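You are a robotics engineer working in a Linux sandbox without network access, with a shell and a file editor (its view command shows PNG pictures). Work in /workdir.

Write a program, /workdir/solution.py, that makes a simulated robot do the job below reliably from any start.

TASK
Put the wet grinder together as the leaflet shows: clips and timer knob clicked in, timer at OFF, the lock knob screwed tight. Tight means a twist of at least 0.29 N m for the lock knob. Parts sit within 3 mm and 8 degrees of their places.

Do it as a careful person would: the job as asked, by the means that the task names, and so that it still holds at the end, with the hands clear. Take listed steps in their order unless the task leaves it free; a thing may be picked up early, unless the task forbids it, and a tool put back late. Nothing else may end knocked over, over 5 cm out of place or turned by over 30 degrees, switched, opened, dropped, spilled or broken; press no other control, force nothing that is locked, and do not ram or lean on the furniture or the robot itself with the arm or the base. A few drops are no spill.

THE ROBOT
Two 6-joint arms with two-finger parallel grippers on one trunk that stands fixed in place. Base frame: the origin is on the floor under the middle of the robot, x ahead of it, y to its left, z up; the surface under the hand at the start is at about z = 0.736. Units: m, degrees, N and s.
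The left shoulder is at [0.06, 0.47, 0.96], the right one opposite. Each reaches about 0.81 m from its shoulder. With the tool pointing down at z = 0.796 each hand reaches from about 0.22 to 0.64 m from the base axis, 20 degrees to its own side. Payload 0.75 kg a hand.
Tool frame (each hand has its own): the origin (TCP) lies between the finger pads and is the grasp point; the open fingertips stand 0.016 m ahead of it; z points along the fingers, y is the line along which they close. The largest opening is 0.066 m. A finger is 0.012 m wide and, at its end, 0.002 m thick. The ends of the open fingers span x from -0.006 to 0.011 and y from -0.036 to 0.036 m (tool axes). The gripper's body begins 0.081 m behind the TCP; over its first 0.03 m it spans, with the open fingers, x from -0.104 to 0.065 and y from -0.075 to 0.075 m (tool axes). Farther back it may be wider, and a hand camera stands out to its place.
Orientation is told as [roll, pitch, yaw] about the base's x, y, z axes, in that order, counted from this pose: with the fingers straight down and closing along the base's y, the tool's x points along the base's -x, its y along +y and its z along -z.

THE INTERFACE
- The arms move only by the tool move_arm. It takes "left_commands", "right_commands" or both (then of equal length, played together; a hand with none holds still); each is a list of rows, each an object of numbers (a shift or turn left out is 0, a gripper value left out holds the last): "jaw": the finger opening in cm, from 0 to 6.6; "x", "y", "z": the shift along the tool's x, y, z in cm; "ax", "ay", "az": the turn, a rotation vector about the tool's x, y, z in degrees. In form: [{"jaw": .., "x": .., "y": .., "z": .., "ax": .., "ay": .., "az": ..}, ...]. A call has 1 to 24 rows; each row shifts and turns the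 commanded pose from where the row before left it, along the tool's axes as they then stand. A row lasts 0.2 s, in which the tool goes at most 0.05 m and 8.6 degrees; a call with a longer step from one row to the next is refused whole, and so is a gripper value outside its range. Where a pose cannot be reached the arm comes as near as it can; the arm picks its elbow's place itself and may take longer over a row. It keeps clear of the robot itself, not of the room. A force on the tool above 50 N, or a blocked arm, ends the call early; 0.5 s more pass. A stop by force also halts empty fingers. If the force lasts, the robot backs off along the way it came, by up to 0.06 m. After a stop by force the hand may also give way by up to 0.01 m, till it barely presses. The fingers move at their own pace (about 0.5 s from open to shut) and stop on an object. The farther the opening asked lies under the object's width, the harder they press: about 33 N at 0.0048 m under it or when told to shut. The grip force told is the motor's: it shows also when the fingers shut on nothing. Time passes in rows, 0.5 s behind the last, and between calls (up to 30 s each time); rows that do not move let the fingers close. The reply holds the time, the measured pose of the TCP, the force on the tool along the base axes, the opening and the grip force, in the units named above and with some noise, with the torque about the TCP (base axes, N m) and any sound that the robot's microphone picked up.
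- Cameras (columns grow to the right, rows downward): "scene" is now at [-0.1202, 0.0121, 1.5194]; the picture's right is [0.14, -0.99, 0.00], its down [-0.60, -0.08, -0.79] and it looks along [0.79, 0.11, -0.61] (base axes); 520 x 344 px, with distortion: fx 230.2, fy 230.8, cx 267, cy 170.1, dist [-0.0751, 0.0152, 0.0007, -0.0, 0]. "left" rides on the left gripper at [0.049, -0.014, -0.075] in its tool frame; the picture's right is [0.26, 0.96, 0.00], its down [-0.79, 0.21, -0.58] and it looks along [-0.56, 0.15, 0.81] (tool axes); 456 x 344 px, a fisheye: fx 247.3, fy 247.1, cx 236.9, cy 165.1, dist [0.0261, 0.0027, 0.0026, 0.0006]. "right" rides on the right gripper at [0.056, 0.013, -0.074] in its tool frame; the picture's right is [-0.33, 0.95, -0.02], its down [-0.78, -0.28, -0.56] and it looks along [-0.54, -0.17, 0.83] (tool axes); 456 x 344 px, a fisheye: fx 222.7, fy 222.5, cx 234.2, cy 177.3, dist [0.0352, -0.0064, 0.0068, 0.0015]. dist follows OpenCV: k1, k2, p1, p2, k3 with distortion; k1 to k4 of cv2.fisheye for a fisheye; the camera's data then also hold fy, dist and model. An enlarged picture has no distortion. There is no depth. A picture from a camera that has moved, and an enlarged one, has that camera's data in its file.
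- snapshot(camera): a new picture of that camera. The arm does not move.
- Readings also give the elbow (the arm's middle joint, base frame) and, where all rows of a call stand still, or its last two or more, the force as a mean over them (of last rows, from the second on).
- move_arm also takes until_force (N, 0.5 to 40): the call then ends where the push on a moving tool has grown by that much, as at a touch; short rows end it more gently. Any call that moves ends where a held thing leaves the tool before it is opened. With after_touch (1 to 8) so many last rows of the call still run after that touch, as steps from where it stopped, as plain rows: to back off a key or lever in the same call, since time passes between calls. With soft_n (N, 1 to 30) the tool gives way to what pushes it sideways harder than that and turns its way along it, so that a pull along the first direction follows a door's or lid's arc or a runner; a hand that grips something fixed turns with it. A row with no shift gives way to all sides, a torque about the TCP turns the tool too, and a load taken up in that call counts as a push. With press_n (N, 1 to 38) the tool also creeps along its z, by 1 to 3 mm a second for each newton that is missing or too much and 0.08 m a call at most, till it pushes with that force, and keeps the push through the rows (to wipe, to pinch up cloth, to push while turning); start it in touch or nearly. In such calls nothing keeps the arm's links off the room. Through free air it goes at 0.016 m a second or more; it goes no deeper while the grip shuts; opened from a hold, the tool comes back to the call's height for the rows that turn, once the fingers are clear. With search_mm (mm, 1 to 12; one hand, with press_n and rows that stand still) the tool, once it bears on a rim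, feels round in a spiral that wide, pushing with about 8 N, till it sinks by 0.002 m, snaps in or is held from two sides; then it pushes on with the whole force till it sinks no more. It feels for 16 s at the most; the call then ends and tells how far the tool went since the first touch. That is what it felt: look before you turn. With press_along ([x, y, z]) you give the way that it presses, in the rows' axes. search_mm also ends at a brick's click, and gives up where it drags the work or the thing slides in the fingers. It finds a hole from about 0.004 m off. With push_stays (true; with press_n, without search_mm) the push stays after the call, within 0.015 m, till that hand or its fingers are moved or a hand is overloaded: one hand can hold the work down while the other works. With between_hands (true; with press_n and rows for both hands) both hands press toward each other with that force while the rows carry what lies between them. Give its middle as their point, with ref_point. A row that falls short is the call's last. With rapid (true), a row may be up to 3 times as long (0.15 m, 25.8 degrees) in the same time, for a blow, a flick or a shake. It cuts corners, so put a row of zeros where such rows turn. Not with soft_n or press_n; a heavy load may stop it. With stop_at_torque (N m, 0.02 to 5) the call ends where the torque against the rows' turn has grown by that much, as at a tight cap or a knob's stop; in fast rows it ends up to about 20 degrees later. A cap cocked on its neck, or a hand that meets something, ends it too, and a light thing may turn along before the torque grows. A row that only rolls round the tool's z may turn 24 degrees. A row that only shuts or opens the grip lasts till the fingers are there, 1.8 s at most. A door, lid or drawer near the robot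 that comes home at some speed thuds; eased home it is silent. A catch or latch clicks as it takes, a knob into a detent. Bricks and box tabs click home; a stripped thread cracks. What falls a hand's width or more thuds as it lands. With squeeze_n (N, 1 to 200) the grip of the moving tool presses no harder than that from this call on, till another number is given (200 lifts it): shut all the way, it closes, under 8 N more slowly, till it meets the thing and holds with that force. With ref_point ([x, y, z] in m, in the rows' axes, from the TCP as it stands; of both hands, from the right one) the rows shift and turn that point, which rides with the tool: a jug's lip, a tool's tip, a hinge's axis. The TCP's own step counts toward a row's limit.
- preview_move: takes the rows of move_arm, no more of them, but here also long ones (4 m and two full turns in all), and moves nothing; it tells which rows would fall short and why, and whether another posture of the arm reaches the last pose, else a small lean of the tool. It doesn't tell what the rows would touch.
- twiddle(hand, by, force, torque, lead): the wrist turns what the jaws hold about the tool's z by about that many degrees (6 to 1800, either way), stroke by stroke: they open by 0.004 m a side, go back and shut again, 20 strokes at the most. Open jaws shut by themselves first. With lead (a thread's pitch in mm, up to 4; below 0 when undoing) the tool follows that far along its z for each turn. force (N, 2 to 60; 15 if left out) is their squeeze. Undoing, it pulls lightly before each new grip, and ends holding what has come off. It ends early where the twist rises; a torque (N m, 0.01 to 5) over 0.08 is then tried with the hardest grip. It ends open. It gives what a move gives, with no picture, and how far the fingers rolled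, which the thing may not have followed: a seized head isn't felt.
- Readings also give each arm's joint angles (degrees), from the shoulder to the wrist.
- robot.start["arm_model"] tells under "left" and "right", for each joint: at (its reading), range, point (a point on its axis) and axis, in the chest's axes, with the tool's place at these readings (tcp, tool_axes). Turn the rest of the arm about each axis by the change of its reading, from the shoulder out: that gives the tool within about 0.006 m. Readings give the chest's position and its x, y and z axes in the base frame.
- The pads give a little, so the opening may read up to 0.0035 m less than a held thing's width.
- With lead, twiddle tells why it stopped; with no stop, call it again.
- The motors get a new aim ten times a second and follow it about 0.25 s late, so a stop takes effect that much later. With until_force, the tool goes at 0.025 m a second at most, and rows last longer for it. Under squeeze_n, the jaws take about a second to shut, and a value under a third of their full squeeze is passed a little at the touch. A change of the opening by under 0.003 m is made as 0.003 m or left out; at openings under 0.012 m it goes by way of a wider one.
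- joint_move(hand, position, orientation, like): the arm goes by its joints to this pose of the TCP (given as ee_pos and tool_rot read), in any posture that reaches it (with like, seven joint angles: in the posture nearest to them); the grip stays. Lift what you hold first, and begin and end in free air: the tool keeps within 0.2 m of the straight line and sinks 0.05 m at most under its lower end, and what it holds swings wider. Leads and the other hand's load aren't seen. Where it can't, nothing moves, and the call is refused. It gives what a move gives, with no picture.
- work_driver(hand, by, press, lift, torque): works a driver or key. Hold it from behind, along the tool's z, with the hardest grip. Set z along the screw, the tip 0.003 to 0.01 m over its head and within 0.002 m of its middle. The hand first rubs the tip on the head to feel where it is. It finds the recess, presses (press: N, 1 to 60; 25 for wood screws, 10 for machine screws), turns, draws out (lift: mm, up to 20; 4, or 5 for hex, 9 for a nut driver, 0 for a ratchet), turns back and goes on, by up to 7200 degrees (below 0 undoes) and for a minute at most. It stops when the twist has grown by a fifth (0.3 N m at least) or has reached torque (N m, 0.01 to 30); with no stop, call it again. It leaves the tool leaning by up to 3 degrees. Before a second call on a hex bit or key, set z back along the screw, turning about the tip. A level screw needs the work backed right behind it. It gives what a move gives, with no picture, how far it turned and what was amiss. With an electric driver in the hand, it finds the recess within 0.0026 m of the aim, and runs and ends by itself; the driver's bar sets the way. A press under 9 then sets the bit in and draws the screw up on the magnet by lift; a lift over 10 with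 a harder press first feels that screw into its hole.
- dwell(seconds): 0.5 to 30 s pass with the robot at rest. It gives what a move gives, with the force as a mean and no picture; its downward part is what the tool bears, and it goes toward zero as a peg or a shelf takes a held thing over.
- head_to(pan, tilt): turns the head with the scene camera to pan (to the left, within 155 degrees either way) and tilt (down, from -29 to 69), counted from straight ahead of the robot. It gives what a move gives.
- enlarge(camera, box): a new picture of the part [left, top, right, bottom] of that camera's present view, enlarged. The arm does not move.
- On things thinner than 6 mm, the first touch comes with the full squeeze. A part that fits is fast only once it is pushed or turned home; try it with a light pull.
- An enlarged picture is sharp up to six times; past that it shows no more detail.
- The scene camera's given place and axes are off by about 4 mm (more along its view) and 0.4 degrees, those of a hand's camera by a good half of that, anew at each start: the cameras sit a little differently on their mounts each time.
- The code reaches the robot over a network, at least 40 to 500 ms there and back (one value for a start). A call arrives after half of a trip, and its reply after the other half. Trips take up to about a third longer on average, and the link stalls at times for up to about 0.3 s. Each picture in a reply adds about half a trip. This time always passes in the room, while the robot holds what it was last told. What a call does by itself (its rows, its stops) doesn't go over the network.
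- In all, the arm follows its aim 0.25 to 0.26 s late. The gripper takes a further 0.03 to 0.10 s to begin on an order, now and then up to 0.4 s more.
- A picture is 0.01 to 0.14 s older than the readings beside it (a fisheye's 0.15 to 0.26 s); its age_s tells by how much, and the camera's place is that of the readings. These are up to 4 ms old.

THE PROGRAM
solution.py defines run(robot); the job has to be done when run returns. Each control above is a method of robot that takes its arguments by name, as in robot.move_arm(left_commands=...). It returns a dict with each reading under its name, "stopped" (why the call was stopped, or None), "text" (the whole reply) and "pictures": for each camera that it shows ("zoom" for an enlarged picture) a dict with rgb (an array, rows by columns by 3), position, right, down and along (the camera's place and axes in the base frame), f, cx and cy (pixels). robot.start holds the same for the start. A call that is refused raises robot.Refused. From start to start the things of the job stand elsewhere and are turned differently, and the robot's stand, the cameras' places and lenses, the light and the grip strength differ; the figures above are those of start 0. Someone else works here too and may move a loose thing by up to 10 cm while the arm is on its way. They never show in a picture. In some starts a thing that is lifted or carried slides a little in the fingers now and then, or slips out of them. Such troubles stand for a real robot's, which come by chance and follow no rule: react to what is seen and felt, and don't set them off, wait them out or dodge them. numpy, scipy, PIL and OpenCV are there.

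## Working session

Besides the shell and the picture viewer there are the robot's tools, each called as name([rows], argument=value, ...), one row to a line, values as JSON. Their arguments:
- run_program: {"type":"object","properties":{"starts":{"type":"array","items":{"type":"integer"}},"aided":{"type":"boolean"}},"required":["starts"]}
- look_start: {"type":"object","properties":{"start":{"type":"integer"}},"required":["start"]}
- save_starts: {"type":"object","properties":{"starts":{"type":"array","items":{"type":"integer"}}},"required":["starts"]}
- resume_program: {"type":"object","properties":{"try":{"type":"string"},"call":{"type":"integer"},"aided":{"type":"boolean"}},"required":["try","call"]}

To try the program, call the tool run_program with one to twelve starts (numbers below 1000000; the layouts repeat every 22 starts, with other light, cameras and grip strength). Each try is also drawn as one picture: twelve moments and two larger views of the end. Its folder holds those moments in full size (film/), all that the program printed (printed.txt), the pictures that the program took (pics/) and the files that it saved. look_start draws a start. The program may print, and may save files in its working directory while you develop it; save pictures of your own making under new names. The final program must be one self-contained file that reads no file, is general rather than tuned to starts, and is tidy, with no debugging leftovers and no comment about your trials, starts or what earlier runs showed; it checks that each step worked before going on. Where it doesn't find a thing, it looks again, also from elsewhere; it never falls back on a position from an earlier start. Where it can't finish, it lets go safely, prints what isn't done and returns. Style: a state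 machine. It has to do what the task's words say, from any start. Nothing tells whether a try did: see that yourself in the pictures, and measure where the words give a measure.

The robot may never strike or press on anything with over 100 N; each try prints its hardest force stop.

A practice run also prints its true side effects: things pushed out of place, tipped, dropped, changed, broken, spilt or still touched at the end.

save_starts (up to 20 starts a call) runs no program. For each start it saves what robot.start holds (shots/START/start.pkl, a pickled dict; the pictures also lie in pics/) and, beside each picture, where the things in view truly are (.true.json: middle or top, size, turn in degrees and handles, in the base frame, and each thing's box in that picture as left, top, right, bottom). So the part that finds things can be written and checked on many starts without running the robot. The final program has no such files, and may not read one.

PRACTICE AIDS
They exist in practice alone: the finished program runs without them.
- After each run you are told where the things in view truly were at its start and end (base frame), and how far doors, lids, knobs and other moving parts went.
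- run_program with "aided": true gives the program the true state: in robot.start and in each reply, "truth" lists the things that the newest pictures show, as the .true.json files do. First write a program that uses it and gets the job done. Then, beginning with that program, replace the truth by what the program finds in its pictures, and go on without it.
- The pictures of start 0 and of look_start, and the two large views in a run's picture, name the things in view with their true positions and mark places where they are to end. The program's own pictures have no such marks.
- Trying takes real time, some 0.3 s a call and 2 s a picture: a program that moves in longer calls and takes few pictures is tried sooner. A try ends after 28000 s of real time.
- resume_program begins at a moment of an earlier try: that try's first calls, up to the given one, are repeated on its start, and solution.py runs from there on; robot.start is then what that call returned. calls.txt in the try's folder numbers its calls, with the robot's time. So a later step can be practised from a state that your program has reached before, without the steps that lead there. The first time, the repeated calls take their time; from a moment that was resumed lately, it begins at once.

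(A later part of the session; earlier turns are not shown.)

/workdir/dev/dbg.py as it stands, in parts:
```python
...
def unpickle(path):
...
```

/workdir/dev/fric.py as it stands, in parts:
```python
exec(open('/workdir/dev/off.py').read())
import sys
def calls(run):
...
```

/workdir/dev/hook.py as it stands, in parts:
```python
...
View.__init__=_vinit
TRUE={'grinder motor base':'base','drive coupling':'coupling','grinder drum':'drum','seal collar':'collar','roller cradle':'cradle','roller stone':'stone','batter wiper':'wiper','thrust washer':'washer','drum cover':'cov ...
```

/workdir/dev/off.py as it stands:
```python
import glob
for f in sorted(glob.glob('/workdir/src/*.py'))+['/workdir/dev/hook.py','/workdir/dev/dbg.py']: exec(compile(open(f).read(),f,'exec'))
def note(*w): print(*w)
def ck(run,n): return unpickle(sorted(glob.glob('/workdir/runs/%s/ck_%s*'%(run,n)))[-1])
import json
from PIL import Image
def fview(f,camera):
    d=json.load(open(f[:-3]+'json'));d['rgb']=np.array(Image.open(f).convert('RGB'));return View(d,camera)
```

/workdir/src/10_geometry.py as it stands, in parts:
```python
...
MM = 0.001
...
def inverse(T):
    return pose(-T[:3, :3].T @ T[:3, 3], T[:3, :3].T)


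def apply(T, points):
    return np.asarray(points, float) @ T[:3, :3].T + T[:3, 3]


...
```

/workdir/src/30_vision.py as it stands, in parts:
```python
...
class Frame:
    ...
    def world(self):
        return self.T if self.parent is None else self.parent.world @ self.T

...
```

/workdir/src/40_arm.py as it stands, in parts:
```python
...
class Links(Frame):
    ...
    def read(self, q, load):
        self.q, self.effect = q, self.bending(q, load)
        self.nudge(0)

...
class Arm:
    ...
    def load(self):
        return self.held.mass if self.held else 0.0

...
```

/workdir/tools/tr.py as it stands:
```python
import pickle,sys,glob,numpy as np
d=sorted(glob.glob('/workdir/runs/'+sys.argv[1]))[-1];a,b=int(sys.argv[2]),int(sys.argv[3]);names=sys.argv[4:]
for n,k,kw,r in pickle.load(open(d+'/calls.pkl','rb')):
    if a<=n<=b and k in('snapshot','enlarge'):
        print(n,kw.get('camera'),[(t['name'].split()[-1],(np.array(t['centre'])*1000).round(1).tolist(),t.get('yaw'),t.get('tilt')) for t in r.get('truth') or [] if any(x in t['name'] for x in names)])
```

```bash
cd /workdir; for s in 23 25 29 30 32 33 44; do grep "mem" runs/045_start$s/log.txt | tail -1; done; grep -h "in seat" runs/045_start{25,33,44}/log.txt | head -12; echo; grep -n "wiper" runs/045_start23/log.txt | head -3;  awk '/choose wiper/{f=1} f' runs/045_start23/log.txt | cut -c1-150 | sed 's/ cpu.*//' | head -90
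```

```text
465 965s == finish sleeve cpu 140 mem 485
508 979s == finish - cpu 117 mem 485
841 1261s == finish clip cpu 234 mem 484
728 1328s == finish clip cpu 261 mem 485
539 1145s == finish cover cpu 130 mem 485
1209 1640s == finish cover cpu 259 mem 485
628 1153s == finish - cpu 130 mem 485
508 979s in seat cover 0.779 0.851
573 1041s in seat cover 0.767 0.533
577 1041s in seat cover 0.766 0.494
584 1049s in seat cover 0.746 0.309
593 1059s in seat cover 0.666 0.235
600 1065s in seat cover 0.699 0.131
620 1083s in seat cover 0.658 0.539
626 1088s in seat cover 0.779 0.426
644 1102s in seat cover 0.769 0.493
651 1109s in seat cover 0.751 0.447
658 1119s in seat cover 0.715 0.15
664 1123s in seat cover 0.681 0.2

254:298 586s == choose wiper cpu 89 mem 485
255:298 586s plan wiper right 3.4 19.9 False 0.0
256:298 586s == pick wiper cpu 90 mem 485
298 586s == choose wiper
298 586s plan wiper right 3.4 19.9 False 0.0
298 586s == pick wiper
302 599s   look 1 wipe:0.83/302  wipe[-0.1, -6.3, -0.5]
306 606s at grip [4.7, 0.6, 12.4]
306 606s TROUBLE the fingers did not get hold of the wiper
306 606s == recover wiper
311 615s   look 7 base:0.82/178 crad:0.59/235  base[2.4, -4.6, 0.0]
311 615s == choose wiper
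311 615s plan wiper right 5.0 14.8 False 0.0
311 615s == pick wiper
314 625s   look 2 wipe:0.72/245  wipe[-1.0, -6.9, -0.4]
315 627s at grip [0.5, 0.4, 1.0]
316 628s width 19.4 20.2
317 630s == carry wiper
320 644s == align wiper
321 644s   look 8 base:0.25/76 crad:0.71/640 wipe:0.72/229  base[2.4, -4.7, 0.0] wipe[1.3, -3.2, -1.5]
321 644s align [2.2, -1.7, -36.4, -2.0, -0.1, -1.4] [0.5, -0.1, -0.7, 2.3, 0.8, -0.5]
323 647s   look 8 base:0.46/76 crad:0.69/792 wipe:0.75/240  base[2.2, -4.6, 0.0] wipe[1.3, -3.0, -0.7]
323 647s align [0.1, -0.2, -2.1, -0.3, -0.0, 0.1] [0.7, -0.1, -1.0, 2.3, 0.8, -0.5]
325 650s == insert wiper
326 652s insert 0 [-0.2, 0.1, -3.3] [3.8, 5.2, 5.9]
327 653s insert 0 [-0.2, -0.1, -3.7] [4.0, 4.9, 5.4]
327 653s == release wiper
331 657s   look 8 base:0.54/78 crad:0.71/822 wipe:0.72/223  base[1.9, -4.5, 0.1] wipe[1.6, -3.6, -0.0]
331 657s seated wiper True [1.0, 0.2, 0.1, 0.0, -0.4, -0.8]
331 657s == choose wiper
331 657s == tick_off wiper
331 657s == choose wiper
331 657s plan wiper right 2.0 9.8 False -105.0
331 657s == turn_cradle wiper
331 657s stroke right -105.0 -105.0 25.1
333 664s   look 9 base:0.30/70 crad:0.69/603 slee:0.22/28  base[2.0, -4.7, 0.0]
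335 668s at grip [1.1, 0.1, -1.0]
336 669s width 24.3 25.4
340 676s   look 11 base:0.45/67 crad:0.70/612 ston:0.40/113 wipe:0.65/62  base[1.5, -4.5, 0.0] wipe[-1.8, -6.5, -0.1]
340 676s turned 89.3
340 676s == choose wiper
340 676s plan wiper right 0.096 9.8 False 0.0
340 676s == pick wiper
342 683s   look 1 wipe:0.80/304  wipe[-1.6, -6.4, -0.1]
343 685s at grip [-0.5, 0.0, 1.9]
344 686s width 19.2 20.2
345 687s == carry wiper
346 693s == align wiper
347 693s   look 11 base:0.68/80 crad:0.67/376 wipe:0.74/277 slee:0.16/24  base[1.9, -4.4, 0.0] wipe[1.1, -3.6, -1.0]
347 693s align [0.4, -1.7, -37.4, -0.1, 0.2, -0.5] [0.129, 0.048, -0.407, -0.494, 0.59, -0.065]
349 696s   look 11 base:0.63/150 crad:0.78/344 wipe:0.71/249 slee:0.19/28  base[1.9, -4.4, 0.0] wipe[1.2, -4.4, -0.1]
349 696s align [-0.8, 0.7, -1.0, 0.9, 0.5, -0.0] [0.5, 0.1, -0.6, -0.4, 1.4, 0.1]
350 698s == insert wiper
351 700s insert 0 [0.6, 0.1, -4.6] [4.2, 4.4, 5.2]
352 702s insert 0 [0.446, 0.232, 0.108] [8.7, 7.8, 5.3]
352 702s == release wiper
356 706s   look 12 base:0.64/146 coll:0.30/12 crad:0.66/434 ston:0.31/163 clip:0.39/14 wipe:0.67/232 slee:0.26/28  base[2.0, -4.6, 0.0] wipe[1.0, -4.4
356 706s seated wiper True [0.219, -0.578, 0.009, -0.029, 0.104, 0.588]
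356 706s == choose wiper
356 706s == tick_off wiper
356 706s == choose sleeve
356 706s == turn_cradle sleeve
356 706s stroke right -89.2 -89.2 25.0
358 709s   look 12 base:0.43/64 crad:0.60/501 ston:0.38/199 slee:0.41/23  base[2.0, -4.7, 0.0] slee[235.3, -196.8, -11.1]
359 712s at grip [0.792, -0.632, 0.881]
360 713s width 24.6 25.4
364 719s   look 12 base:0.42/69 crad:0.62/511  base[0.4, -4.4, 0.0]
364 719s turned -0.753
364 719s == choose sleeve
364 719s == examine sleeve
368 733s   look 2 slee:0.39/26  slee[238.6, -196.1, -12.0]
368 733s   look 2 slee:0.60/21  slee[240.1, -187.9, -13.6]
370 737s   look 2 slee:0.62/49  slee[245.9, -194.8, -18.6]
370 737s TROUBLE no good hold brings the sleeve to its place
370 737s == recover sleeve
375 746s   look 9 base:0.83/179 crad:0.56/221 ston:0.39/115  base[1.0, -4.5, 0.3]
375 746s == choose sleeve
375 746s == examine sleeve
377 755s   look 2 slee:0.60/21  slee[246.4, -194.5, -18.8]
379 759s   look 2 slee:0.56/67  slee[246.5, -194.6, -18.9]
379 759s   look 2 slee:0.59/67  slee[245.3, -194.8, -18.7]
379 759s TROUBLE no good hold brings the sleeve to its place
379 759s == recover sleeve
384 768s   look 9 base:0.84/152 crad:0.56/220 ston:0.39/100  base[1.1, -4.7, 0.3]
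384 768s == choose sleeve
384 768s == examine sleeve
386 777s   look 2 slee:0.63/20  slee[246.7, -194.6, -18.9]
388 781s   look 2 slee:0.56/51  slee[246.8, -194.7, -18.9]
388 781s   look 2 slee:0.28/54  slee[244.7, -193.7, -17.5]
388 781s TROUBLE no good hold brings the sleeve to its place
388 781s == recover sleeve
393 790s   look 9 base:0.84/152 crad:0.56/220 ston:0.39/100 ston:0.40/115  base[1.2, -4.7, 0.4]
393 790s == choose sleeve
```

```bash
cd /workdir && cat tools/pm.py tools/mont.py; ls runs/045_start23/pics | head -40 | tr '\n' ' '; python tools/mont.py /tmp/m.jpg 2 0.8 runs/045_start23/v368.jpg runs/045_start23/v370.jpg
```

```text
# montage of the pictures of calls: pm.py RUN cols scale call..
import sys,subprocess
exec(open('/workdir/dev/replay.py').read())
F=Fake(sys.argv[1]);out=[]
for n in sys.argv[4:]:
    p=F.pic(int(n));p=list(p.values())[0] if 'rgb' not in p else p
    Image.fromarray(np.uint8(p['rgb'])).save('/tmp/%s.png'%n);out.append('/tmp/%s.png'%n)
subprocess.run(['python','/workdir/tools/mont.py','/tmp/m.jpg',sys.argv[2],sys.argv[3]]+out)
import sys
from PIL import Image, ImageDraw
# usage: mont.py out cols scale files...
out,cols,scale=sys.argv[1],int(sys.argv[2]),float(sys.argv[3])
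fs=sys.argv[4:]
ims=[Image.open(f).convert('RGB') for f in fs]
ims=[i.resize((int(i.width*scale),int(i.height*scale)),Image.BICUBIC) for i in ims]
w=max(i.width for i in ims);h=max(i.height for i in ims)
W=Image.new('RGB',(w*cols,h*((len(ims)+cols-1)//cols)))
for k,i in enumerate(ims):
    d=ImageDraw.Draw(i); t='/'.join(fs[k].split('/')[-3:]).replace('/pics','').replace('.png','')
    d.rectangle([0,0,6*len(t)+2,11],fill=(0,0,0)); d.text((1,0),t,fill=(255,255,0))
    W.paste(i,(w*(k%cols),h*(k//cols)))
W.save(out)
000_left.json 000_left.png 000_right.json 000_right.png 000_scene.json 000_scene.png 005_scene.json 005_scene.png 006_zoom.json 006_zoom.png 007_zoom.json 007_zoom.png 008_zoom.json 008_zoom.png 009_zoom.json 009_zoom.png 010_zoom.json 010_zoom.png 011_zoom.json 011_zoom.png 013_zoom.json 013_zoom.png 016_left.json 016_left.png 018_left.json 018_left.png 021_left.json 021_left.png 023_left.json 023_left.png 028_right.json 028_right.png 031_right.json 031_right.png 033_right.json 033_right.png 036_right.json 036_right.png 039_right.json 039_right.png 
```

View /tmp/m.jpg

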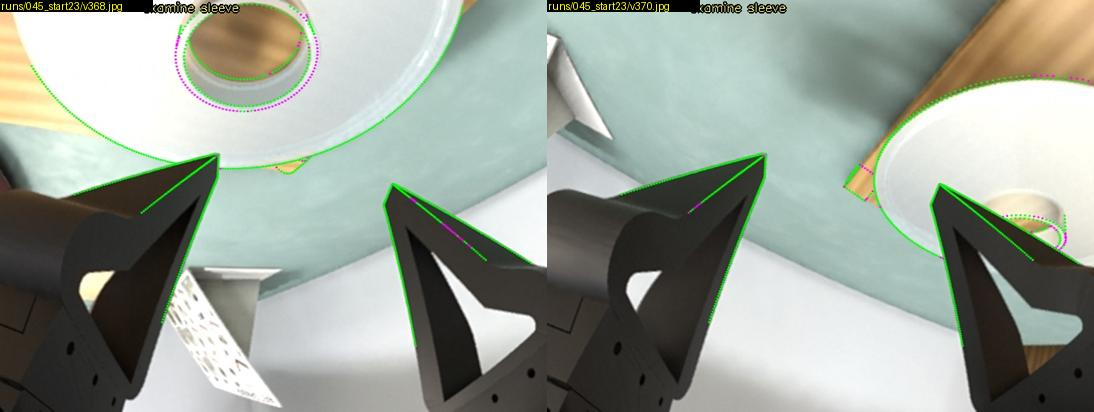

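```bash
cd /workdir && cat > tools/s.sh <<'E'
# s.sh RUN 'start pattern' lines [width]
awk "/$2/{f=1} f" runs/$1/log.txt | sed -e 's/ cpu.*//' -e 's/ base\[[^]]*\]//' | grep -v -e '== choose' -e '== tick_off' | cut -c1-${4:-150} | head -$3
E
bash tools/s.sh 045_start29 'choose clip' 95
```

```text
284 480s plan clip right 15.5 20.1 True 0.0
284 480s == pick clip
287 494s   look 6 base:0.77/77 clip:0.79/96  clip[-4.0, -1.1, -2.4]
289 496s at grip [1.2, -0.0, 1.0]
290 498s width 23.1 24.0
291 499s == carry clip
291 499s == set_aside clip
293 503s   look 8 base:0.86/106 clip:0.79/89  clip[-1.5, 0.1, -2.5]
294 503s   look 3 base:0.92/230 clip:0.75/180  clip[-1.3, 0.0, -2.6]
299 508s   look 8 base:0.90/114 clip:0.75/84  clip[-2.3, 0.4, -2.2]
299 508s plan clip left 8.5 58.2 False 0.0
299 508s == pick clip
303 520s   look 6 base:0.68/141 clip:0.74/82 cove:0.34/23  clip[-1.3, 0.2, -2.1]
305 523s at grip [-0.5, -0.9, 1.0]
306 524s width 23.1 24.0
307 526s == carry clip
309 534s == align clip
310 534s   look 8 base:0.77/251 crad:0.58/378 ston:0.34/89 ston:0.34/159 clip:0.74/69  clip[-1.8, -1.2, -3.3]
311 534s   look 5 base:0.94/231 crad:0.53/279 clip:0.73/138  clip[-1.4, -1.4, -3.0]
311 534s align [0.3, -1.4, -29.0, 0.2, 1.4, -0.1] [-0.9, 0.1, -0.5, -0.2, 4.0, 0.0]
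313 536s   look 7 base:0.86/210 crad:0.62/454 ston:0.30/188 clip:0.74/69  clip[-1.0, -1.7, -0.4]
314 536s   look 5 base:0.84/81 crad:0.32/132 clip:0.75/141  clip[-0.9, -1.8, -0.0]
314 536s align [-0.5, -1.7, 1.8, 0.0, 1.0, -0.2] [-0.7, 0.2, -1.0, -0.7, 5.1, -0.3]
317 542s == insert clip
318 543s insert 0 [1.1, 0.5, -1.3] [12.1, -15.6, 11.2]
318 543s == release clip
322 547s   look 7 base:0.78/253 crad:0.63/400 clip:0.66/86  clip[-1.3, -1.3, -3.7]
322 547s seated clip True [-0.1, -0.4, 0.2, 0.0, -0.4, -1.9]
322 547s == click clip
322 547s == turn_cradle clip
322 547s stroke left 105.0 105.0 29.8
324 552s   look 8 base:0.21/70 coll:0.39/10 crad:0.57/731 ston:0.26/308 ston:0.39/304 clip:0.64/75  clip[-1.2, 0.8, -2.7]
327 556s at grip [1.1, 0.3, 1.5]
328 557s width 22.7 24.3
332 564s   look 9 base:0.39/67 crad:0.62/743 ston:0.04/308 ston:0.18/204 clip:0.61/73  clip[-0.2, -0.8, -2.1]
332 564s turned 13.2
332 564s == click clip
336 573s press 14 [0.0, 0.4, -3.0] [15.5, -13.7, 16.9]
337 574s press 21 [-0.2, 0.3, -3.3] [1.8, -2.0, 16.1]
338 575s press 27 [-0.5, 0.5, -4.0] [-16.0, 15.8, 23.4]
339 576s SOUND ['heard: snap']
339 576s press 32 [-0.7, 0.1, -4.4] [-13.7, 13.4, 28.7]
342 579s   look 9 base:0.77/251 crad:0.56/517 ston:0.27/168 clip:0.65/95 wipe:0.31/27  clip[-1.1, 0.7, -0.5]
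342 579s clicked True True [-0.0, -0.3, 1.1, 0.2, -1.3, -1.2]
342 579s plan clip right 4.8 0.227 False -60.0
342 579s == turn_cradle clip
342 579s stroke left -60.0 -60.0 19.4
344 583s   look 9 base:0.44/67 crad:0.66/866 ston:0.16/180 ston:0.25/210 clip:0.43/13  clip[-2.8, -1.2, -2.5]
345 586s at grip [-0.5, 0.2, 1.1]
346 587s width 22.9 24.3
350 592s   look 8 base:0.23/74 crad:0.72/865 ston:0.26/175 ston:0.26/312 wipe:0.40/48 
350 592s turned -47.0
350 592s plan clip right 4.9 0.205 False 0.0
350 592s == pick clip
354 601s   look 4 base:0.66/19 clip:0.70/85  clip[-3.2, -1.1, -2.5]
357 605s at grip [-0.316, 0.154, -0.745]
358 606s width 23.1 24.0
359 607s == carry clip
360 612s == align clip
361 612s   look 7 base:0.81/177 crad:0.73/403 ston:0.11/183 ston:0.37/87 clip:0.68/82  clip[-0.6, 0.6, -3.3]
362 612s   look 6 base:0.60/42 crad:0.72/1202 ston:0.15/546 clip:0.71/164  clip[-0.4, 0.7, -3.3]
362 612s align [-0.1, -0.1, -30.0, -2.1, 4.5, -0.4] [-1.2, -0.0, -0.2, 1.1, -0.7, -0.3]
364 616s   look 7 base:0.80/205 crad:0.73/309 ston:0.17/170 clip:0.65/83  clip[-1.2, 0.2, -3.0]
365 616s   look 5 crad:0.69/552 ston:0.08/334 ston:0.20/10 clip:0.70/164  clip[-1.0, 0.4, -3.2]
365 616s align [0.8, 0.2, 3.1, 0.9, -0.1, 0.5] [-1.4, -0.0, 0.1, 1.7, -0.6, 0.0]
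368 622s == insert clip
369 623s insert 0 [-0.2, -0.2, 4.8] [-11.2, -11.8, 6.5]
371 626s insert 1 [-0.9, -1.0, -0.6] [-2.8, -4.7, 6.3]
371 626s == release clip
375 630s   look 8 base:0.79/179 crad:0.50/459 clip:0.40/22 clip:0.55/84  clip[0.5, 1.8, 1.0]
375 630s   look 8 base:0.79/179 crad:0.50/453 clip:0.40/22 clip:0.53/73  clip[0.0, 0.9, 2.6]
375 630s seated clip True [-0.9, -1.2, 0.4, 0.5, 1.3, -0.8]
375 630s == click clip
379 637s press 14 [-1.6, -2.9, -8.1] [9.5, 14.6, 6.0]
380 638s press 21 [-1.8, -3.1, -19.2] [-6.7, -10.0, 16.8]
383 641s   look 7 base:0.79/168 crad:0.71/429 clip:0.22/61  clip[-0.0, 1.2, 11.0]
383 641s clicked False False [-0.9, -1.1, 0.4, 0.5, 1.2, -0.8]
383 641s == find clip
386 647s   look 6 base:0.84/198 crad:0.50/222 ston:0.36/86 ston:0.23/85 clip:0.38/23 
388 647s   look 1 clip:0.35/98  clip[-0.9, 3.2, 11.4]
388 647s in seat clip 0.352 0.0
391 653s   look 11 base:0.76/145 crad:0.42/129 clip:0.31/18 
392 653s   look 1 clip:0.57/5  clip[0.1, 2.2, 9.7]
392 653s in seat clip 0.569 0.0
397 662s   look 7 base:0.74/211 crad:0.61/180 ston:0.19/142 
398 662s   look 0  
398 662s in seat clip None 0.0
400 665s   look 8 base:0.78/118 crad:0.43/154 ston:0.39/63 ston:0.34/85 clip:0.35/22 
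401 665s   look 1 clip:0.70/41  clip[0.2, 6.4, 6.5]
401 665s in seat clip 0.703 0.0
404 671s   look 2  
406 674s   look 3 base:0.59/51 
410 681s   look 7 base:0.77/133 crad:0.44/131 clip:0.34/20 
411 681s   look 1 clip:-0.02/22  clip[0.3, 2.8, 10.5]
411 681s in seat clip -0.022 0.0
```

```bash
cd /workdir && python tools/tr.py 045_start29 360 392 clip cradle | tail -22; python tools/mont.py /tmp/m.jpg 2 0.85 runs/045_start29/v{364,365,375,383}.jpg
```

```text
361 right [('cradle', [457.0, 20.0, 878.0], 45.0, 0), ('clip', [407.0, -29.0, 935.0], 45.0, 1), ('clip', [507.0, 70.0, 884.0], -136.0, 0)]
362 right [('cradle', [457.0, 20.0, 878.0], 45.0, 0), ('clip', [407.0, -29.0, 935.0], 45.0, 1), ('clip', [507.0, 70.0, 884.0], -136.0, 0)]
364 right [('cradle', [457.0, 20.0, 878.0], 45.0, 0), ('clip', [405.0, -30.0, 902.0], 44.0, 5), ('clip', [507.0, 70.0, 884.0], -136.0, 0)]
365 right [('cradle', [457.0, 20.0, 878.0], 45.0, 0), ('clip', [405.0, -30.0, 902.0], 44.0, 5), ('clip', [507.0, 70.0, 884.0], -136.0, 0)]
375 right [('cradle', [457.0, 21.0, 878.0], 44.0, 0), ('clip', [402.0, -33.0, 881.0], 44.0, 41), ('clip', [507.0, 70.0, 884.0], -136.0, 0)]
383 right [('cradle', [457.0, 21.0, 878.0], 44.0, 0), ('clip', [403.0, -31.0, 872.0], -129.0, 113), ('clip', [508.0, 70.0, 885.0], -136.0, 0)]
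386 scene [('cradle', [457.0, 21.0, 878.0], 44.0, 0), ('clip', [403.0, -31.0, 872.0], -129.0, 113), ('clip', [508.0, 70.0, 885.0], -136.0, 0)]
387 scene [('cradle', [457.0, 21.0, 878.0], 44.0, 0), ('clip', [403.0, -31.0, 872.0], -129.0, 113), ('clip', [508.0, 70.0, 885.0], -136.0, 0)]
388 scene [('cradle', [457.0, 21.0, 878.0], 44.0, 0), ('clip', [403.0, -31.0, 872.0], -129.0, 113), ('clip', [508.0, 70.0, 885.0], -136.0, 0)]
389 scene [('cradle', [457.0, 21.0, 878.0], 44.0, 0), ('clip', [403.0, -31.0, 872.0], -129.0, 113), ('clip', [508.0, 70.0, 885.0], -136.0, 0)]
391 right [('cradle', [457.0, 21.0, 878.0], 44.0, 0), ('clip', [403.0, -31.0, 872.0], -129.0, 113), ('clip', [508.0, 70.0, 885.0], -136.0, 0)]
392 right [('cradle', [457.0, 21.0, 878.0], 44.0, 0), ('clip', [403.0, -31.0, 872.0], -129.0, 113), ('clip', [508.0, 70.0, 885.0], -136.0, 0)]
```

View /tmp/m.jpg

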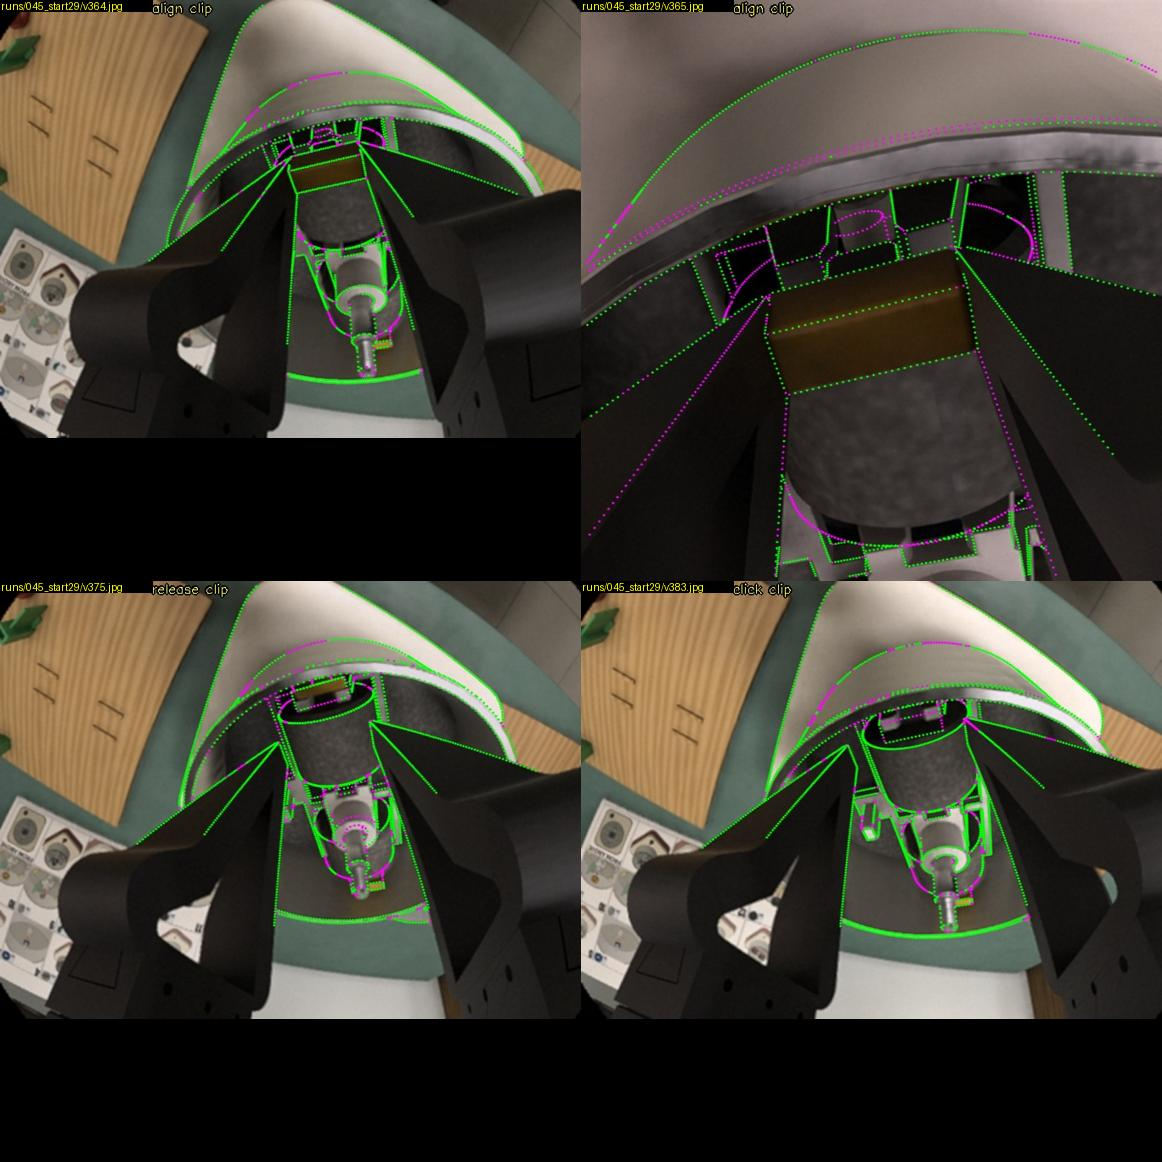

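```bash
cd /workdir && bash tools/s.sh 045_start30 'choose clip' 42; python tools/tr.py 045_start30 200 275 clip cradle | cut -c1-150 | awk '{k=$0; sub(/^[0-9]+ [a-z]+/,"",k); if(k!=p) print; p=k}' | tail -14
```

```text
203 452s plan clip right 9.5 9.8 True 0.0
203 452s == pick clip
205 468s   look 5 base:0.72/93 clip:0.76/73  clip[1.9, 0.3, -1.4]
207 471s at grip [0.7, 1.2, 0.3]
208 472s width 24.2 25.0
209 474s == carry clip
209 474s == set_aside clip
211 479s   look 5 base:0.87/174 crad:0.46/17 clip:0.63/99 clip:-0.02/38  clip[1.7, -0.4, -2.7]
212 479s   look 3 base:0.43/104 clip:0.69/196  clip[1.7, -0.4, -2.8]
217 487s   look 6 base:0.84/208 crad:0.43/45 clip:0.77/110 clip:-0.02/34  clip[1.4, -0.5, -1.2]
217 487s plan clip left 1.8 62.1 False 0.0
217 487s == pick clip
221 499s   look 3 base:0.78/239 clip:0.65/69  clip[2.1, -0.5, -1.4]
223 502s at grip [0.068, -0.468, 0.112]
224 503s width 24.2 25.0
225 505s == carry clip
227 514s == align clip
228 514s   look 7 base:0.75/224 crad:0.60/361 clip:0.84/40  clip[0.8, -0.7, -0.1]
229 514s   look 5 base:0.95/211 crad:0.61/207 clip:0.80/79  clip[0.8, -1.0, 0.4]
229 514s align [-2.5, -0.4, -33.2, 2.1, -2.1, -0.2] [0.8, 0.4, -1.7, 0.6, 0.0, 0.4]
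231 517s   look 7 base:0.86/118 crad:0.67/415 ston:0.12/178 clip:0.83/41  clip[0.4, -0.8, 1.3]
232 517s   look 5 base:0.94/85 crad:0.21/17 ston:0.22/132 clip:0.74/83  clip[0.3, -0.9, 1.7]
232 517s align [-0.4, -1.0, -2.9, -0.2, -0.1, 0.1] [1.5, 0.4, -3.2, 0.6, 0.1, 0.4]
235 522s == insert clip
236 524s insert 0 [0.2, 1.2, 1.6] [2.5, -5.1, 11.4]
236 524s == release clip
240 528s   look 7 base:0.81/165 crad:0.75/468 clip:0.50/43  clip[-3.7, -5.3, 2.2]
240 528s   look 7 base:0.81/165 crad:0.69/494 clip:0.37/86  clip[-4.1, -5.8, 0.1]
242 531s   look 7 base:0.71/161 crad:0.68/605 clip:0.60/29  clip[-3.5, -5.4, 2.1]
242 531s   look 7 base:0.72/161 crad:0.68/601 clip:0.59/29  clip[-3.1, -5.6, 0.7]
242 531s seated clip False [-0.9, 0.7, 1.4, -0.1, -0.3, 0.5]
242 531s == find clip
245 538s   look 5 base:0.78/174 crad:0.51/249 ston:0.28/88 
247 538s   look 1 clip:0.22/172  clip[-2.3, -4.3, 0.8]
247 538s in seat clip 0.219 0.433
248 538s plan clip right 9.1 32.3 True 0.0
248 538s == pick clip
251 555s   look 4 base:0.93/42 clip:0.60/86 clip:-0.41/25  clip[1.1, 0.6, -1.6]
252 557s at grip [0.1, -1.2, -0.5]
253 559s width 24.2 25.0
254 560s == carry clip
254 560s == set_aside clip
203 right [('cradle', [409.0, 89.0, 893.0], -119.0, 0), ('clip', [441.0, -110.0, 767.0], 23.0, 0), ('clip', [435.0, -148.0, 760.0], 125.0, 90)]
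211 right [('cradle', [409.0, 89.0, 893.0], -119.0, 0), ('clip', [441.0, -110.0, 767.0], 23.0, 0), ('clip', [306.0, 33.0, 854.0], 15.0, 90)]
212 right [('cradle', [409.0, 89.0, 893.0], -119.0, 0), ('clip', [441.0, -110.0, 767.0], 23.0, 0), ('clip', [306.0, 33.0, 854.0], 16.0, 90)]
217 right [('cradle', [409.0, 89.0, 893.0], -119.0, 0), ('clip', [441.0, -110.0, 767.0], 23.0, 0), ('clip', [306.0, 32.0, 833.0], 41.0, 90)]
228 left [('cradle', [409.0, 89.0, 893.0], -119.0, 0), ('clip', [441.0, -110.0, 767.0], 23.0, 0), ('clip', [446.0, 154.0, 949.0], -119.0, 1)]
231 left [('cradle', [409.0, 89.0, 893.0], -119.0, 0), ('clip', [441.0, -110.0, 767.0], 23.0, 0), ('clip', [445.0, 155.0, 918.0], -119.0, 4)]
240 left [('cradle', [409.0, 89.0, 893.0], -119.0, 0), ('clip', [441.0, -110.0, 767.0], 23.0, 0), ('clip', [447.0, 158.0, 897.0], -121.0, 58)]
257 right [('cradle', [409.0, 89.0, 893.0], -119.0, 0), ('clip', [308.0, 210.0, 856.0], 128.0, 90), ('clip', [447.0, 158.0, 897.0], -121.0, 58)]
263 right [('cradle', [409.0, 89.0, 893.0], -119.0, 0), ('clip', [309.0, 208.0, 833.0], -149.0, 90), ('clip', [447.0, 158.0, 897.0], -121.0, 57)]
274 left [('cradle', [409.0, 89.0, 893.0], -119.0, 0), ('clip', [446.0, 153.0, 951.0], 61.0, 3), ('clip', [447.0, 158.0, 897.0], -120.0, 57)]
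```

```bash
cd /workdir && cat tools/tr.py; sed -n '/^class Part/,/^class View/p' src/30_vision.py | head -80; cat > dev/clips.py <<'E'
import sys
exec(open('/workdir/dev/off.py').read())
for f in sorted(sum([glob.glob('/workdir/runs/%s_start*/ck_*release_clip*'%r) for r in sys.argv[1:]],[])):
    d=os.path.dirname(f);n=int(os.path.basename(f).split('_')[1])
    if not os.path.exists(d+'/calls.pkl'): continue
    J=unpickle(f);p=J.part;C=pickle.load(open(d+'/calls.pkl','rb'))
    rel=inverse(p.seat.world)@p.world;head=apply(rel,np.array([0,0,.0114]));lean=np.degrees(rel[0,2])
    def true(c):
        T=c[3]['truth'];cr=[t for t in T if t['name']=='roller cradle'];cl=[t for t in T if t['name']=='axle clip']
        st=[t for t in T if t['name']=='roller stone']
        if not(cr and cl): return 'none'
        t=min(cl,key=lambda t:np.linalg.norm(t['centre']-p.at));v=np.array(t['centre'])-cr[0]['centre'];s=min(st,key=lambda t:np.linalg.norm(t['centre']-p.at))
        return 'r%+.1f z%+.0f t%-2d st%+.0f'%(np.hypot(*v[:2])/MM-73*p.scale,v[2]/MM-6.3*p.scale,t.get('tilt',t.get('tilt_deg',0)),np.hypot(*(np.array(s['centre'])-cr[0]['centre'])[:2])/MM-44.2*p.scale)
    pics=[c for c in C if c[3].get('truth') and c[1] in('snapshot','enlarge')]
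    b=[c for c in pics if c[0]<=n][-1];a=[c for c in pics if c[0]>n][0]
    L=[l for l in open(d+'/log.txt') if int(l.split()[0])>n];se=[l for l in L if 'seated' in l][0];ck_=[l for l in L if 'clicked' in l or 'plan' in l]
    z=inverse(p.seat.world)[:3,:3]@J.arm.hand.world[:3,2]
    print(d[-11:].replace('_start',' '),n,J.arm.side[0],'hand%+3.0f'%np.degrees(np.arcsin(z[0])),'bel r%+.1f z%+.1f lean%+.0f'%(head[0]/MM,head[2]/MM-11.4,lean),'| before',true(b),'| after',true(a),'|',se.split('clip')[1].strip()[:22],'|',ck_[0].split()[2:4] if ck_ else '')
E
python dev/clips.py 042 043 045
```

```text
import pickle,sys,glob,numpy as np
d=sorted(glob.glob('/workdir/runs/'+sys.argv[1]))[-1];a,b=int(sys.argv[2]),int(sys.argv[3]);names=sys.argv[4:]
for n,k,kw,r in pickle.load(open(d+'/calls.pkl','rb')):
    if a<=n<=b and k in('snapshot','enlarge'):
        print(n,kw.get('camera'),[(t['name'].split()[-1],(np.array(t['centre'])*1000).round(1).tolist(),t.get('yaw'),t.get('tilt')) for t in r.get('truth') or [] if any(x in t['name'] for x in names)])
class Part(Body):
    def __init__(self, kind):
        super().__init__(kind.shape)
        self.kind, self.name, self.mass = kind, kind.name, kind.mass
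        self.found = self.handled = self.fast = self.lost_at_seat = False
        self.done = kind.name == "base"
        self.seat = None
        self.last_seen = []

    def lose(self):
        self.found, self.last_seen = self.done, [self.at] + self.last_seen[:3]
        self.lost_at_seat |= bool(self.seat) and np.linalg.norm((self.at - self.seat.at) * FLAT) < 0.03

    def offset(self, place):
        """The twist that takes a place to the part, in the axes of the place's parent."""
        T = self.seen_from(place.parent) @ self.sized(self.kind.alike)
        return difference(T[(T[:, :3, :3] * place.T[:3, :3]).sum((1, 2)).argmax()], place.T)

    def seated(self):
        """Whether it is in its place, though perhaps not yet pressed or screwed home."""
        play = 8 if self.name == "drum" else 3.5
        return bool(self.seat) and (np.abs(self.offset(self.seat)) < spread((play, play, max(play, self.kind.proud + 0.5)), 6)).all()

    @property
    def entry(self):
        return self.kind.entry * self.scale

    def cloud(self):
        return self.shape.cloud(float(np.clip(self.shape.reach / 14, 2 * MM, 12 * MM))) * self.scale

    def resting(self, spot, R):
        """Its pose when it lies, turned by R, with its middle over a spot of the ground."""
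        p = spot - R @ self.shape.middle * self.scale
        p[2] = spot[2] - (self.cloud() @ R[2]).min()
        return pose(p, R)


def camera_pose(picture):
    u, _, vt = np.linalg.svd(np.array([picture["right"], picture["down"], picture["along"]]).T)
    return pose(picture["position"], u @ vt)


def doubled(normals):
    x, y = normals[..., 0], normals[..., 1]
    return np.stack([x * x - y * y, 2 * x * y], -1)


def sample(image, uv):
    flat = np.asarray(uv, np.float32).reshape(-1, 2)
    grid = np.resize(flat, (len(flat) // 512 + 1, 512, 2))
    values = cv2.remap(image, grid, None, cv2.INTER_LINEAR, borderMode=cv2.BORDER_REPLICATE)
    return values.reshape(-1, *image.shape[2:])[:len(flat)].reshape(uv.shape[:-1] + image.shape[2:])


class View:
/042 0 259 l hand+34 bel r-0.3 z-0.3 lean-4 | before r+0.9 z+19 t5  st+4 | after r+0.2 z+2 t0  st-0 | True [-0.5, 1.0, -0.0, | ['clicked', 'True']
/042 0 335 l hand+36 bel r-0.3 z-1.4 lean-3 | before r+1.4 z+25 t7  st+3 | after r+0.2 z+2 t0  st-0 | True [0.1, -0.2, -1.0, | ['clicked', 'True']
/042 1 519 r hand+33 bel r+1.5 z+0.5 lean-4 | before r-0.9 z+22 t5  st+3 | after r-0.2 z+2 t0  st-0 | True [-0.623, -0.106,  | ['clicked', 'True']
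/042 4 258 r hand+35 bel r-0.4 z+0.4 lean-3 | before r+0.0 z+22 t5  st+3 | after r+1.0 z+2 t0  st+1 | True [-0.5, -0.5, 0.3, | ['clicked', 'False']
/042 4 318 l hand+32 bel r+0.7 z-0.4 lean-3 | before r-1.2 z+24 t1  st-0 | after r+0.2 z+2 t0  st-0 | True [-0.33, 0.597, -0 | ['clicked', 'False']
/042 5 432 r hand+36 bel r-1.2 z-2.3 lean-3 | before r-0.4 z+20 t5  st-1 | after r+0.5 z+2 t0  st-2 | True [0.7, 0.6, -2.2,  | ['clicked', 'True']
/042 5 577 r hand+33 bel r-1.5 z-1.2 lean-3 | before r-0.7 z+19 t5  st+2 | after r+0.2 z+1 t0  st-1 | True [0.1, -1.0, -1.1, | ['plan', 'wiper']
/042 6 222 r hand+32 bel r+1.2 z+0.2 lean-3 | before r-2.9 z+21 t3  st-1 | after r-0.2 z+1 t2  st-2 | True [2.1, -0.5, 0.5,  | ['clicked', 'True']
/042 7 233 r hand+12 bel r-0.8 z-4.8 lean-3 | before r-0.6 z+21 t4  st+1 | after r+8.7 z-33 t180 st-1 | False [-0.2, -0.4, -4. | ['plan', 'clip']
/042 7 292 r hand+34 bel r-1.5 z+3.4 lean-3 | before r+0.8 z+4 t3  st+2 | after r-0.1 z+2 t0  st-0 | True [0.6, 0.5, 3.8, - | ['clicked', 'True']
/042 9 257 r hand+14 bel r-1.2 z+0.8 lean-3 | before r-0.7 z+19 t5  st+1 | after r+0.3 z+2 t0  st-0 | True [0.1, -0.2, 0.9,  | ['clicked', 'True']
/042 9 288 r hand+30 bel r-1.6 z-1.6 lean-3 | before r+0.4 z+23 t3  st-0 | after r+0.3 z+2 t0  st-2 | True [0.4, -1.4, -1.3, | ['clicked', 'False']
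/043 1 269 r hand+35 bel r-1.4 z+0.7 lean-3 | before r+0.5 z+20 t4  st+3 | after r+0.5 z+2 t0  st+2 | True [-0.071, 0.8, 0.7 | ['clicked', 'True']
/043 1 319 r hand+36 bel r-1.1 z+0.5 lean-3 | before r-0.3 z+20 t3  st+3 | after r+0.1 z+2 t0  st-1 | True [0.2, -0.7, 0.7,  | ['clicked', 'True']
043 10 204 r hand+26 bel r-0.8 z-0.6 lean-3 | before r+0.7 z+16 t6  st-1 | after r+0.7 z+1 t2  st+0 | True [0.6, 0.0, 0.1, 0 | ['clicked', 'True']
043 10 248 r hand+28 bel r-0.0 z+1.2 lean-3 | before r-0.3 z+16 t2  st-0 | after r-0.4 z+2 t0  st+1 | True [-0.9, 0.3, 1.3,  | ['clicked', 'True']
043 11 436 l hand+31 bel r-0.3 z-1.5 lean-3 | before r-1.7 z+14 t3  st+2 | after r-0.1 z+1 t0  st-2 | True [-0.5, 0.5, -0.0, | ['plan', 'wiper']
/043 2 213 r hand+35 bel r-2.7 z-0.7 lean-3 | before r+1.6 z+17 t3  st+4 | after r-0.1 z+2 t0  st-2 | True [-0.5, -0.6, 0.1, | ['clicked', 'True']
/043 2 257 r hand+13 bel r-1.6 z-1.7 lean-3 | before r-1.0 z+22 t4  st+4 | after r+0.4 z+2 t0  st-0 | True [0.3, 0.2, 0.0, - | ['clicked', 'True']
043 22 287 l hand+35 bel r+0.6 z+2.3 lean-3 | before r-0.9 z+14 t3  st+2 | after r-0.5 z+2 t0  st+2 | True [-0.4, -0.1, 2.4, | ['clicked', 'True']
043 22 343 l hand+34 bel r+0.4 z+1.8 lean-3 | before r+0.6 z+21 t3  st+2 | after r+1.4 z+2 t0  st+2 | True [-0.3, 0.1, 1.9,  | ['clicked', 'True']
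/043 3 310 l hand+33 bel r-0.5 z+0.5 lean-3 | before r+2.1 z+21 t2  st+3 | after r+0.8 z+2 t0  st-1 | True [0.5, 0.3, 0.5, - | ['clicked', 'True']
/043 4 217 r hand+35 bel r-0.4 z+2.0 lean-3 | before r-1.5 z+18 t3  st+3 | after r+1.1 z+2 t0  st+1 | True [-0.2, -0.6, 2.1, | ['clicked', 'False']
/043 4 269 l hand+33 bel r-0.9 z+0.6 lean-3 | before r+0.9 z+15 t1  st+1 | after r+0.9 z+2 t0  st+0 | True [0.1, 0.3, 0.7, - | ['clicked', 'False']
/043 4 317 r hand+35 bel r-0.2 z-0.4 lean-3 | before r+0.3 z+21 t5  st+4 | after r+0.5 z+2 t0  st+0 | True [0.7, 0.5, -0.0,  | ['clicked', 'True']
/043 6 216 r hand+36 bel r-1.0 z-0.8 lean-3 | before r+1.7 z+20 t5  st-2 | after r+0.7 z+2 t0  st-2 | True [-0.395, 0.523, - | ['clicked', 'True']
/043 6 266 l hand+36 bel r+0.1 z+2.9 lean-4 | before r-1.9 z+17 t5  st+0 | after r-0.7 z+2 t0  st+0 | True [0.3, 0.4, 2.9, - | ['clicked', 'True']
/043 7 190 r hand+11 bel r-0.1 z-0.5 lean-3 | before r+1.0 z+20 t3  st-0 | after r-0.1 z-0 t2  st-0 | True [-0.4, 0.6, 0.3,  | ['plan', 'clip']
/043 7 222 r hand+35 bel r-0.6 z-0.3 lean-3 | before r+1.8 z+18 t4  st-0 | after r+0.8 z+2 t0  st-1 | True [-0.9, -0.4, 0.2, | ['clicked', 'True']
/043 8 342 l hand+24 bel r+0.5 z-2.0 lean-3 | before r+0.5 z+20 t4  st+1 | after r-0.0 z+2 t0  st-0 | True [0.0, 0.5, 0.2, 0 | ['clicked', 'True']
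045 23 212 r hand+35 bel r-0.8 z-0.5 lean-3 | before r+1.1 z+22 t3  st+4 | after r+0.2 z+2 t1  st+1 | True [0.074, -0.483, 0 | ['clicked', 'True']
045 23 266 r hand+34 bel r-1.3 z+1.9 lean-3 | before r-0.4 z+15 t3  st+4 | after r+0.6 z+2 t0  st-1 | False [-0.1, -0.2, 2.0 | ['clicked', 'True']
045 25 209 l hand+35 bel r-1.2 z-0.5 lean-3 | before r+0.2 z+15 t4  st+1 | after r-0.8 z-0 t0  st-1 | True [1.2, 0.2, 0.1, - | ['plan', 'clip']
045 25 239 r hand +6 bel r-1.7 z-0.8 lean-2 | before r+0.4 z+18 t2  st+2 | after r+0.4 z+1 t0  st-1 | True [-0.175, 0.302, 0 | ['plan', 'wiper']
045 29 318 l hand+30 bel r+0.6 z-1.3 lean-3 | before r-0.3 z+15 t1  st-1 | after r-0.3 z+2 t0  st-1 | True [-0.1, -0.4, 0.2, | ['clicked', 'True']
045 29 371 r hand +3 bel r+0.8 z-0.6 lean-3 | before r+1.8 z+18 t5  st+3 | after r+6.8 z-3 t41 st+3 | True [-0.9, -1.2, 0.4, | ['clicked', 'False']
045 30 236 l hand+31 bel r+0.7 z+1.6 lean-3 | before r+1.8 z+19 t4  st+3 | after r+5.4 z-2 t58 st+1 | False [-0.9, 0.7, 1.4, | ['plan', 'clip']
045 30 280 l hand+29 bel r+3.2 z+0.0 lean-3 | before r+5.4 z-2 t57 st+1 | after r+6.2 z-14 t120 st-1 | False [1.7, 0.5, 0.2,  | 
045 32 195 r hand+25 bel r-0.3 z-1.5 lean-3 | before r-0.5 z+19 t3  st+1 | after r-0.6 z+2 t0  st-2 | True [0.27, -0.051, 0. | ['clicked', 'True']
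045 32 238 r hand+28 bel r-3.3 z-0.0 lean-3 | before r+1.6 z+19 t7  st+1 | after r-0.6 z+2 t0  st-2 | True [-1.0, -0.6, 0.6, | ['clicked', 'True']
045 33 247 l hand+34 bel r-0.8 z-1.7 lean-3 | before r+1.2 z+19 t2  st+5 | after r+0.4 z+2 t0  st-1 | True [-0.504, -0.314,  | ['clicked', 'True']
045 33 316 l hand+34 bel r+0.6 z+1.0 lean-3 | before r+1.4 z+15 t2  st+3 | after r+0.1 z+1 t0  st+0 | True [-0.8, 0.6, 1.1,  | ['plan', 'wiper']
045 44 237 l hand+35 bel r-0.3 z-2.8 lean-3 | before r-2.5 z+18 t1  st-1 | after r-0.6 z+2 t0  st-1 | True [-0.7, 0.5, 0.1,  | ['clicked', 'True']
045 44 294 l hand+34 bel r+0.8 z-1.1 lean-3 | before r-0.6 z+18 t3  st+4 | after r+0.0 z+1 t0  st-1 | True [1.0, -0.1, 0.0,  | ['plan', 'wiper']
```

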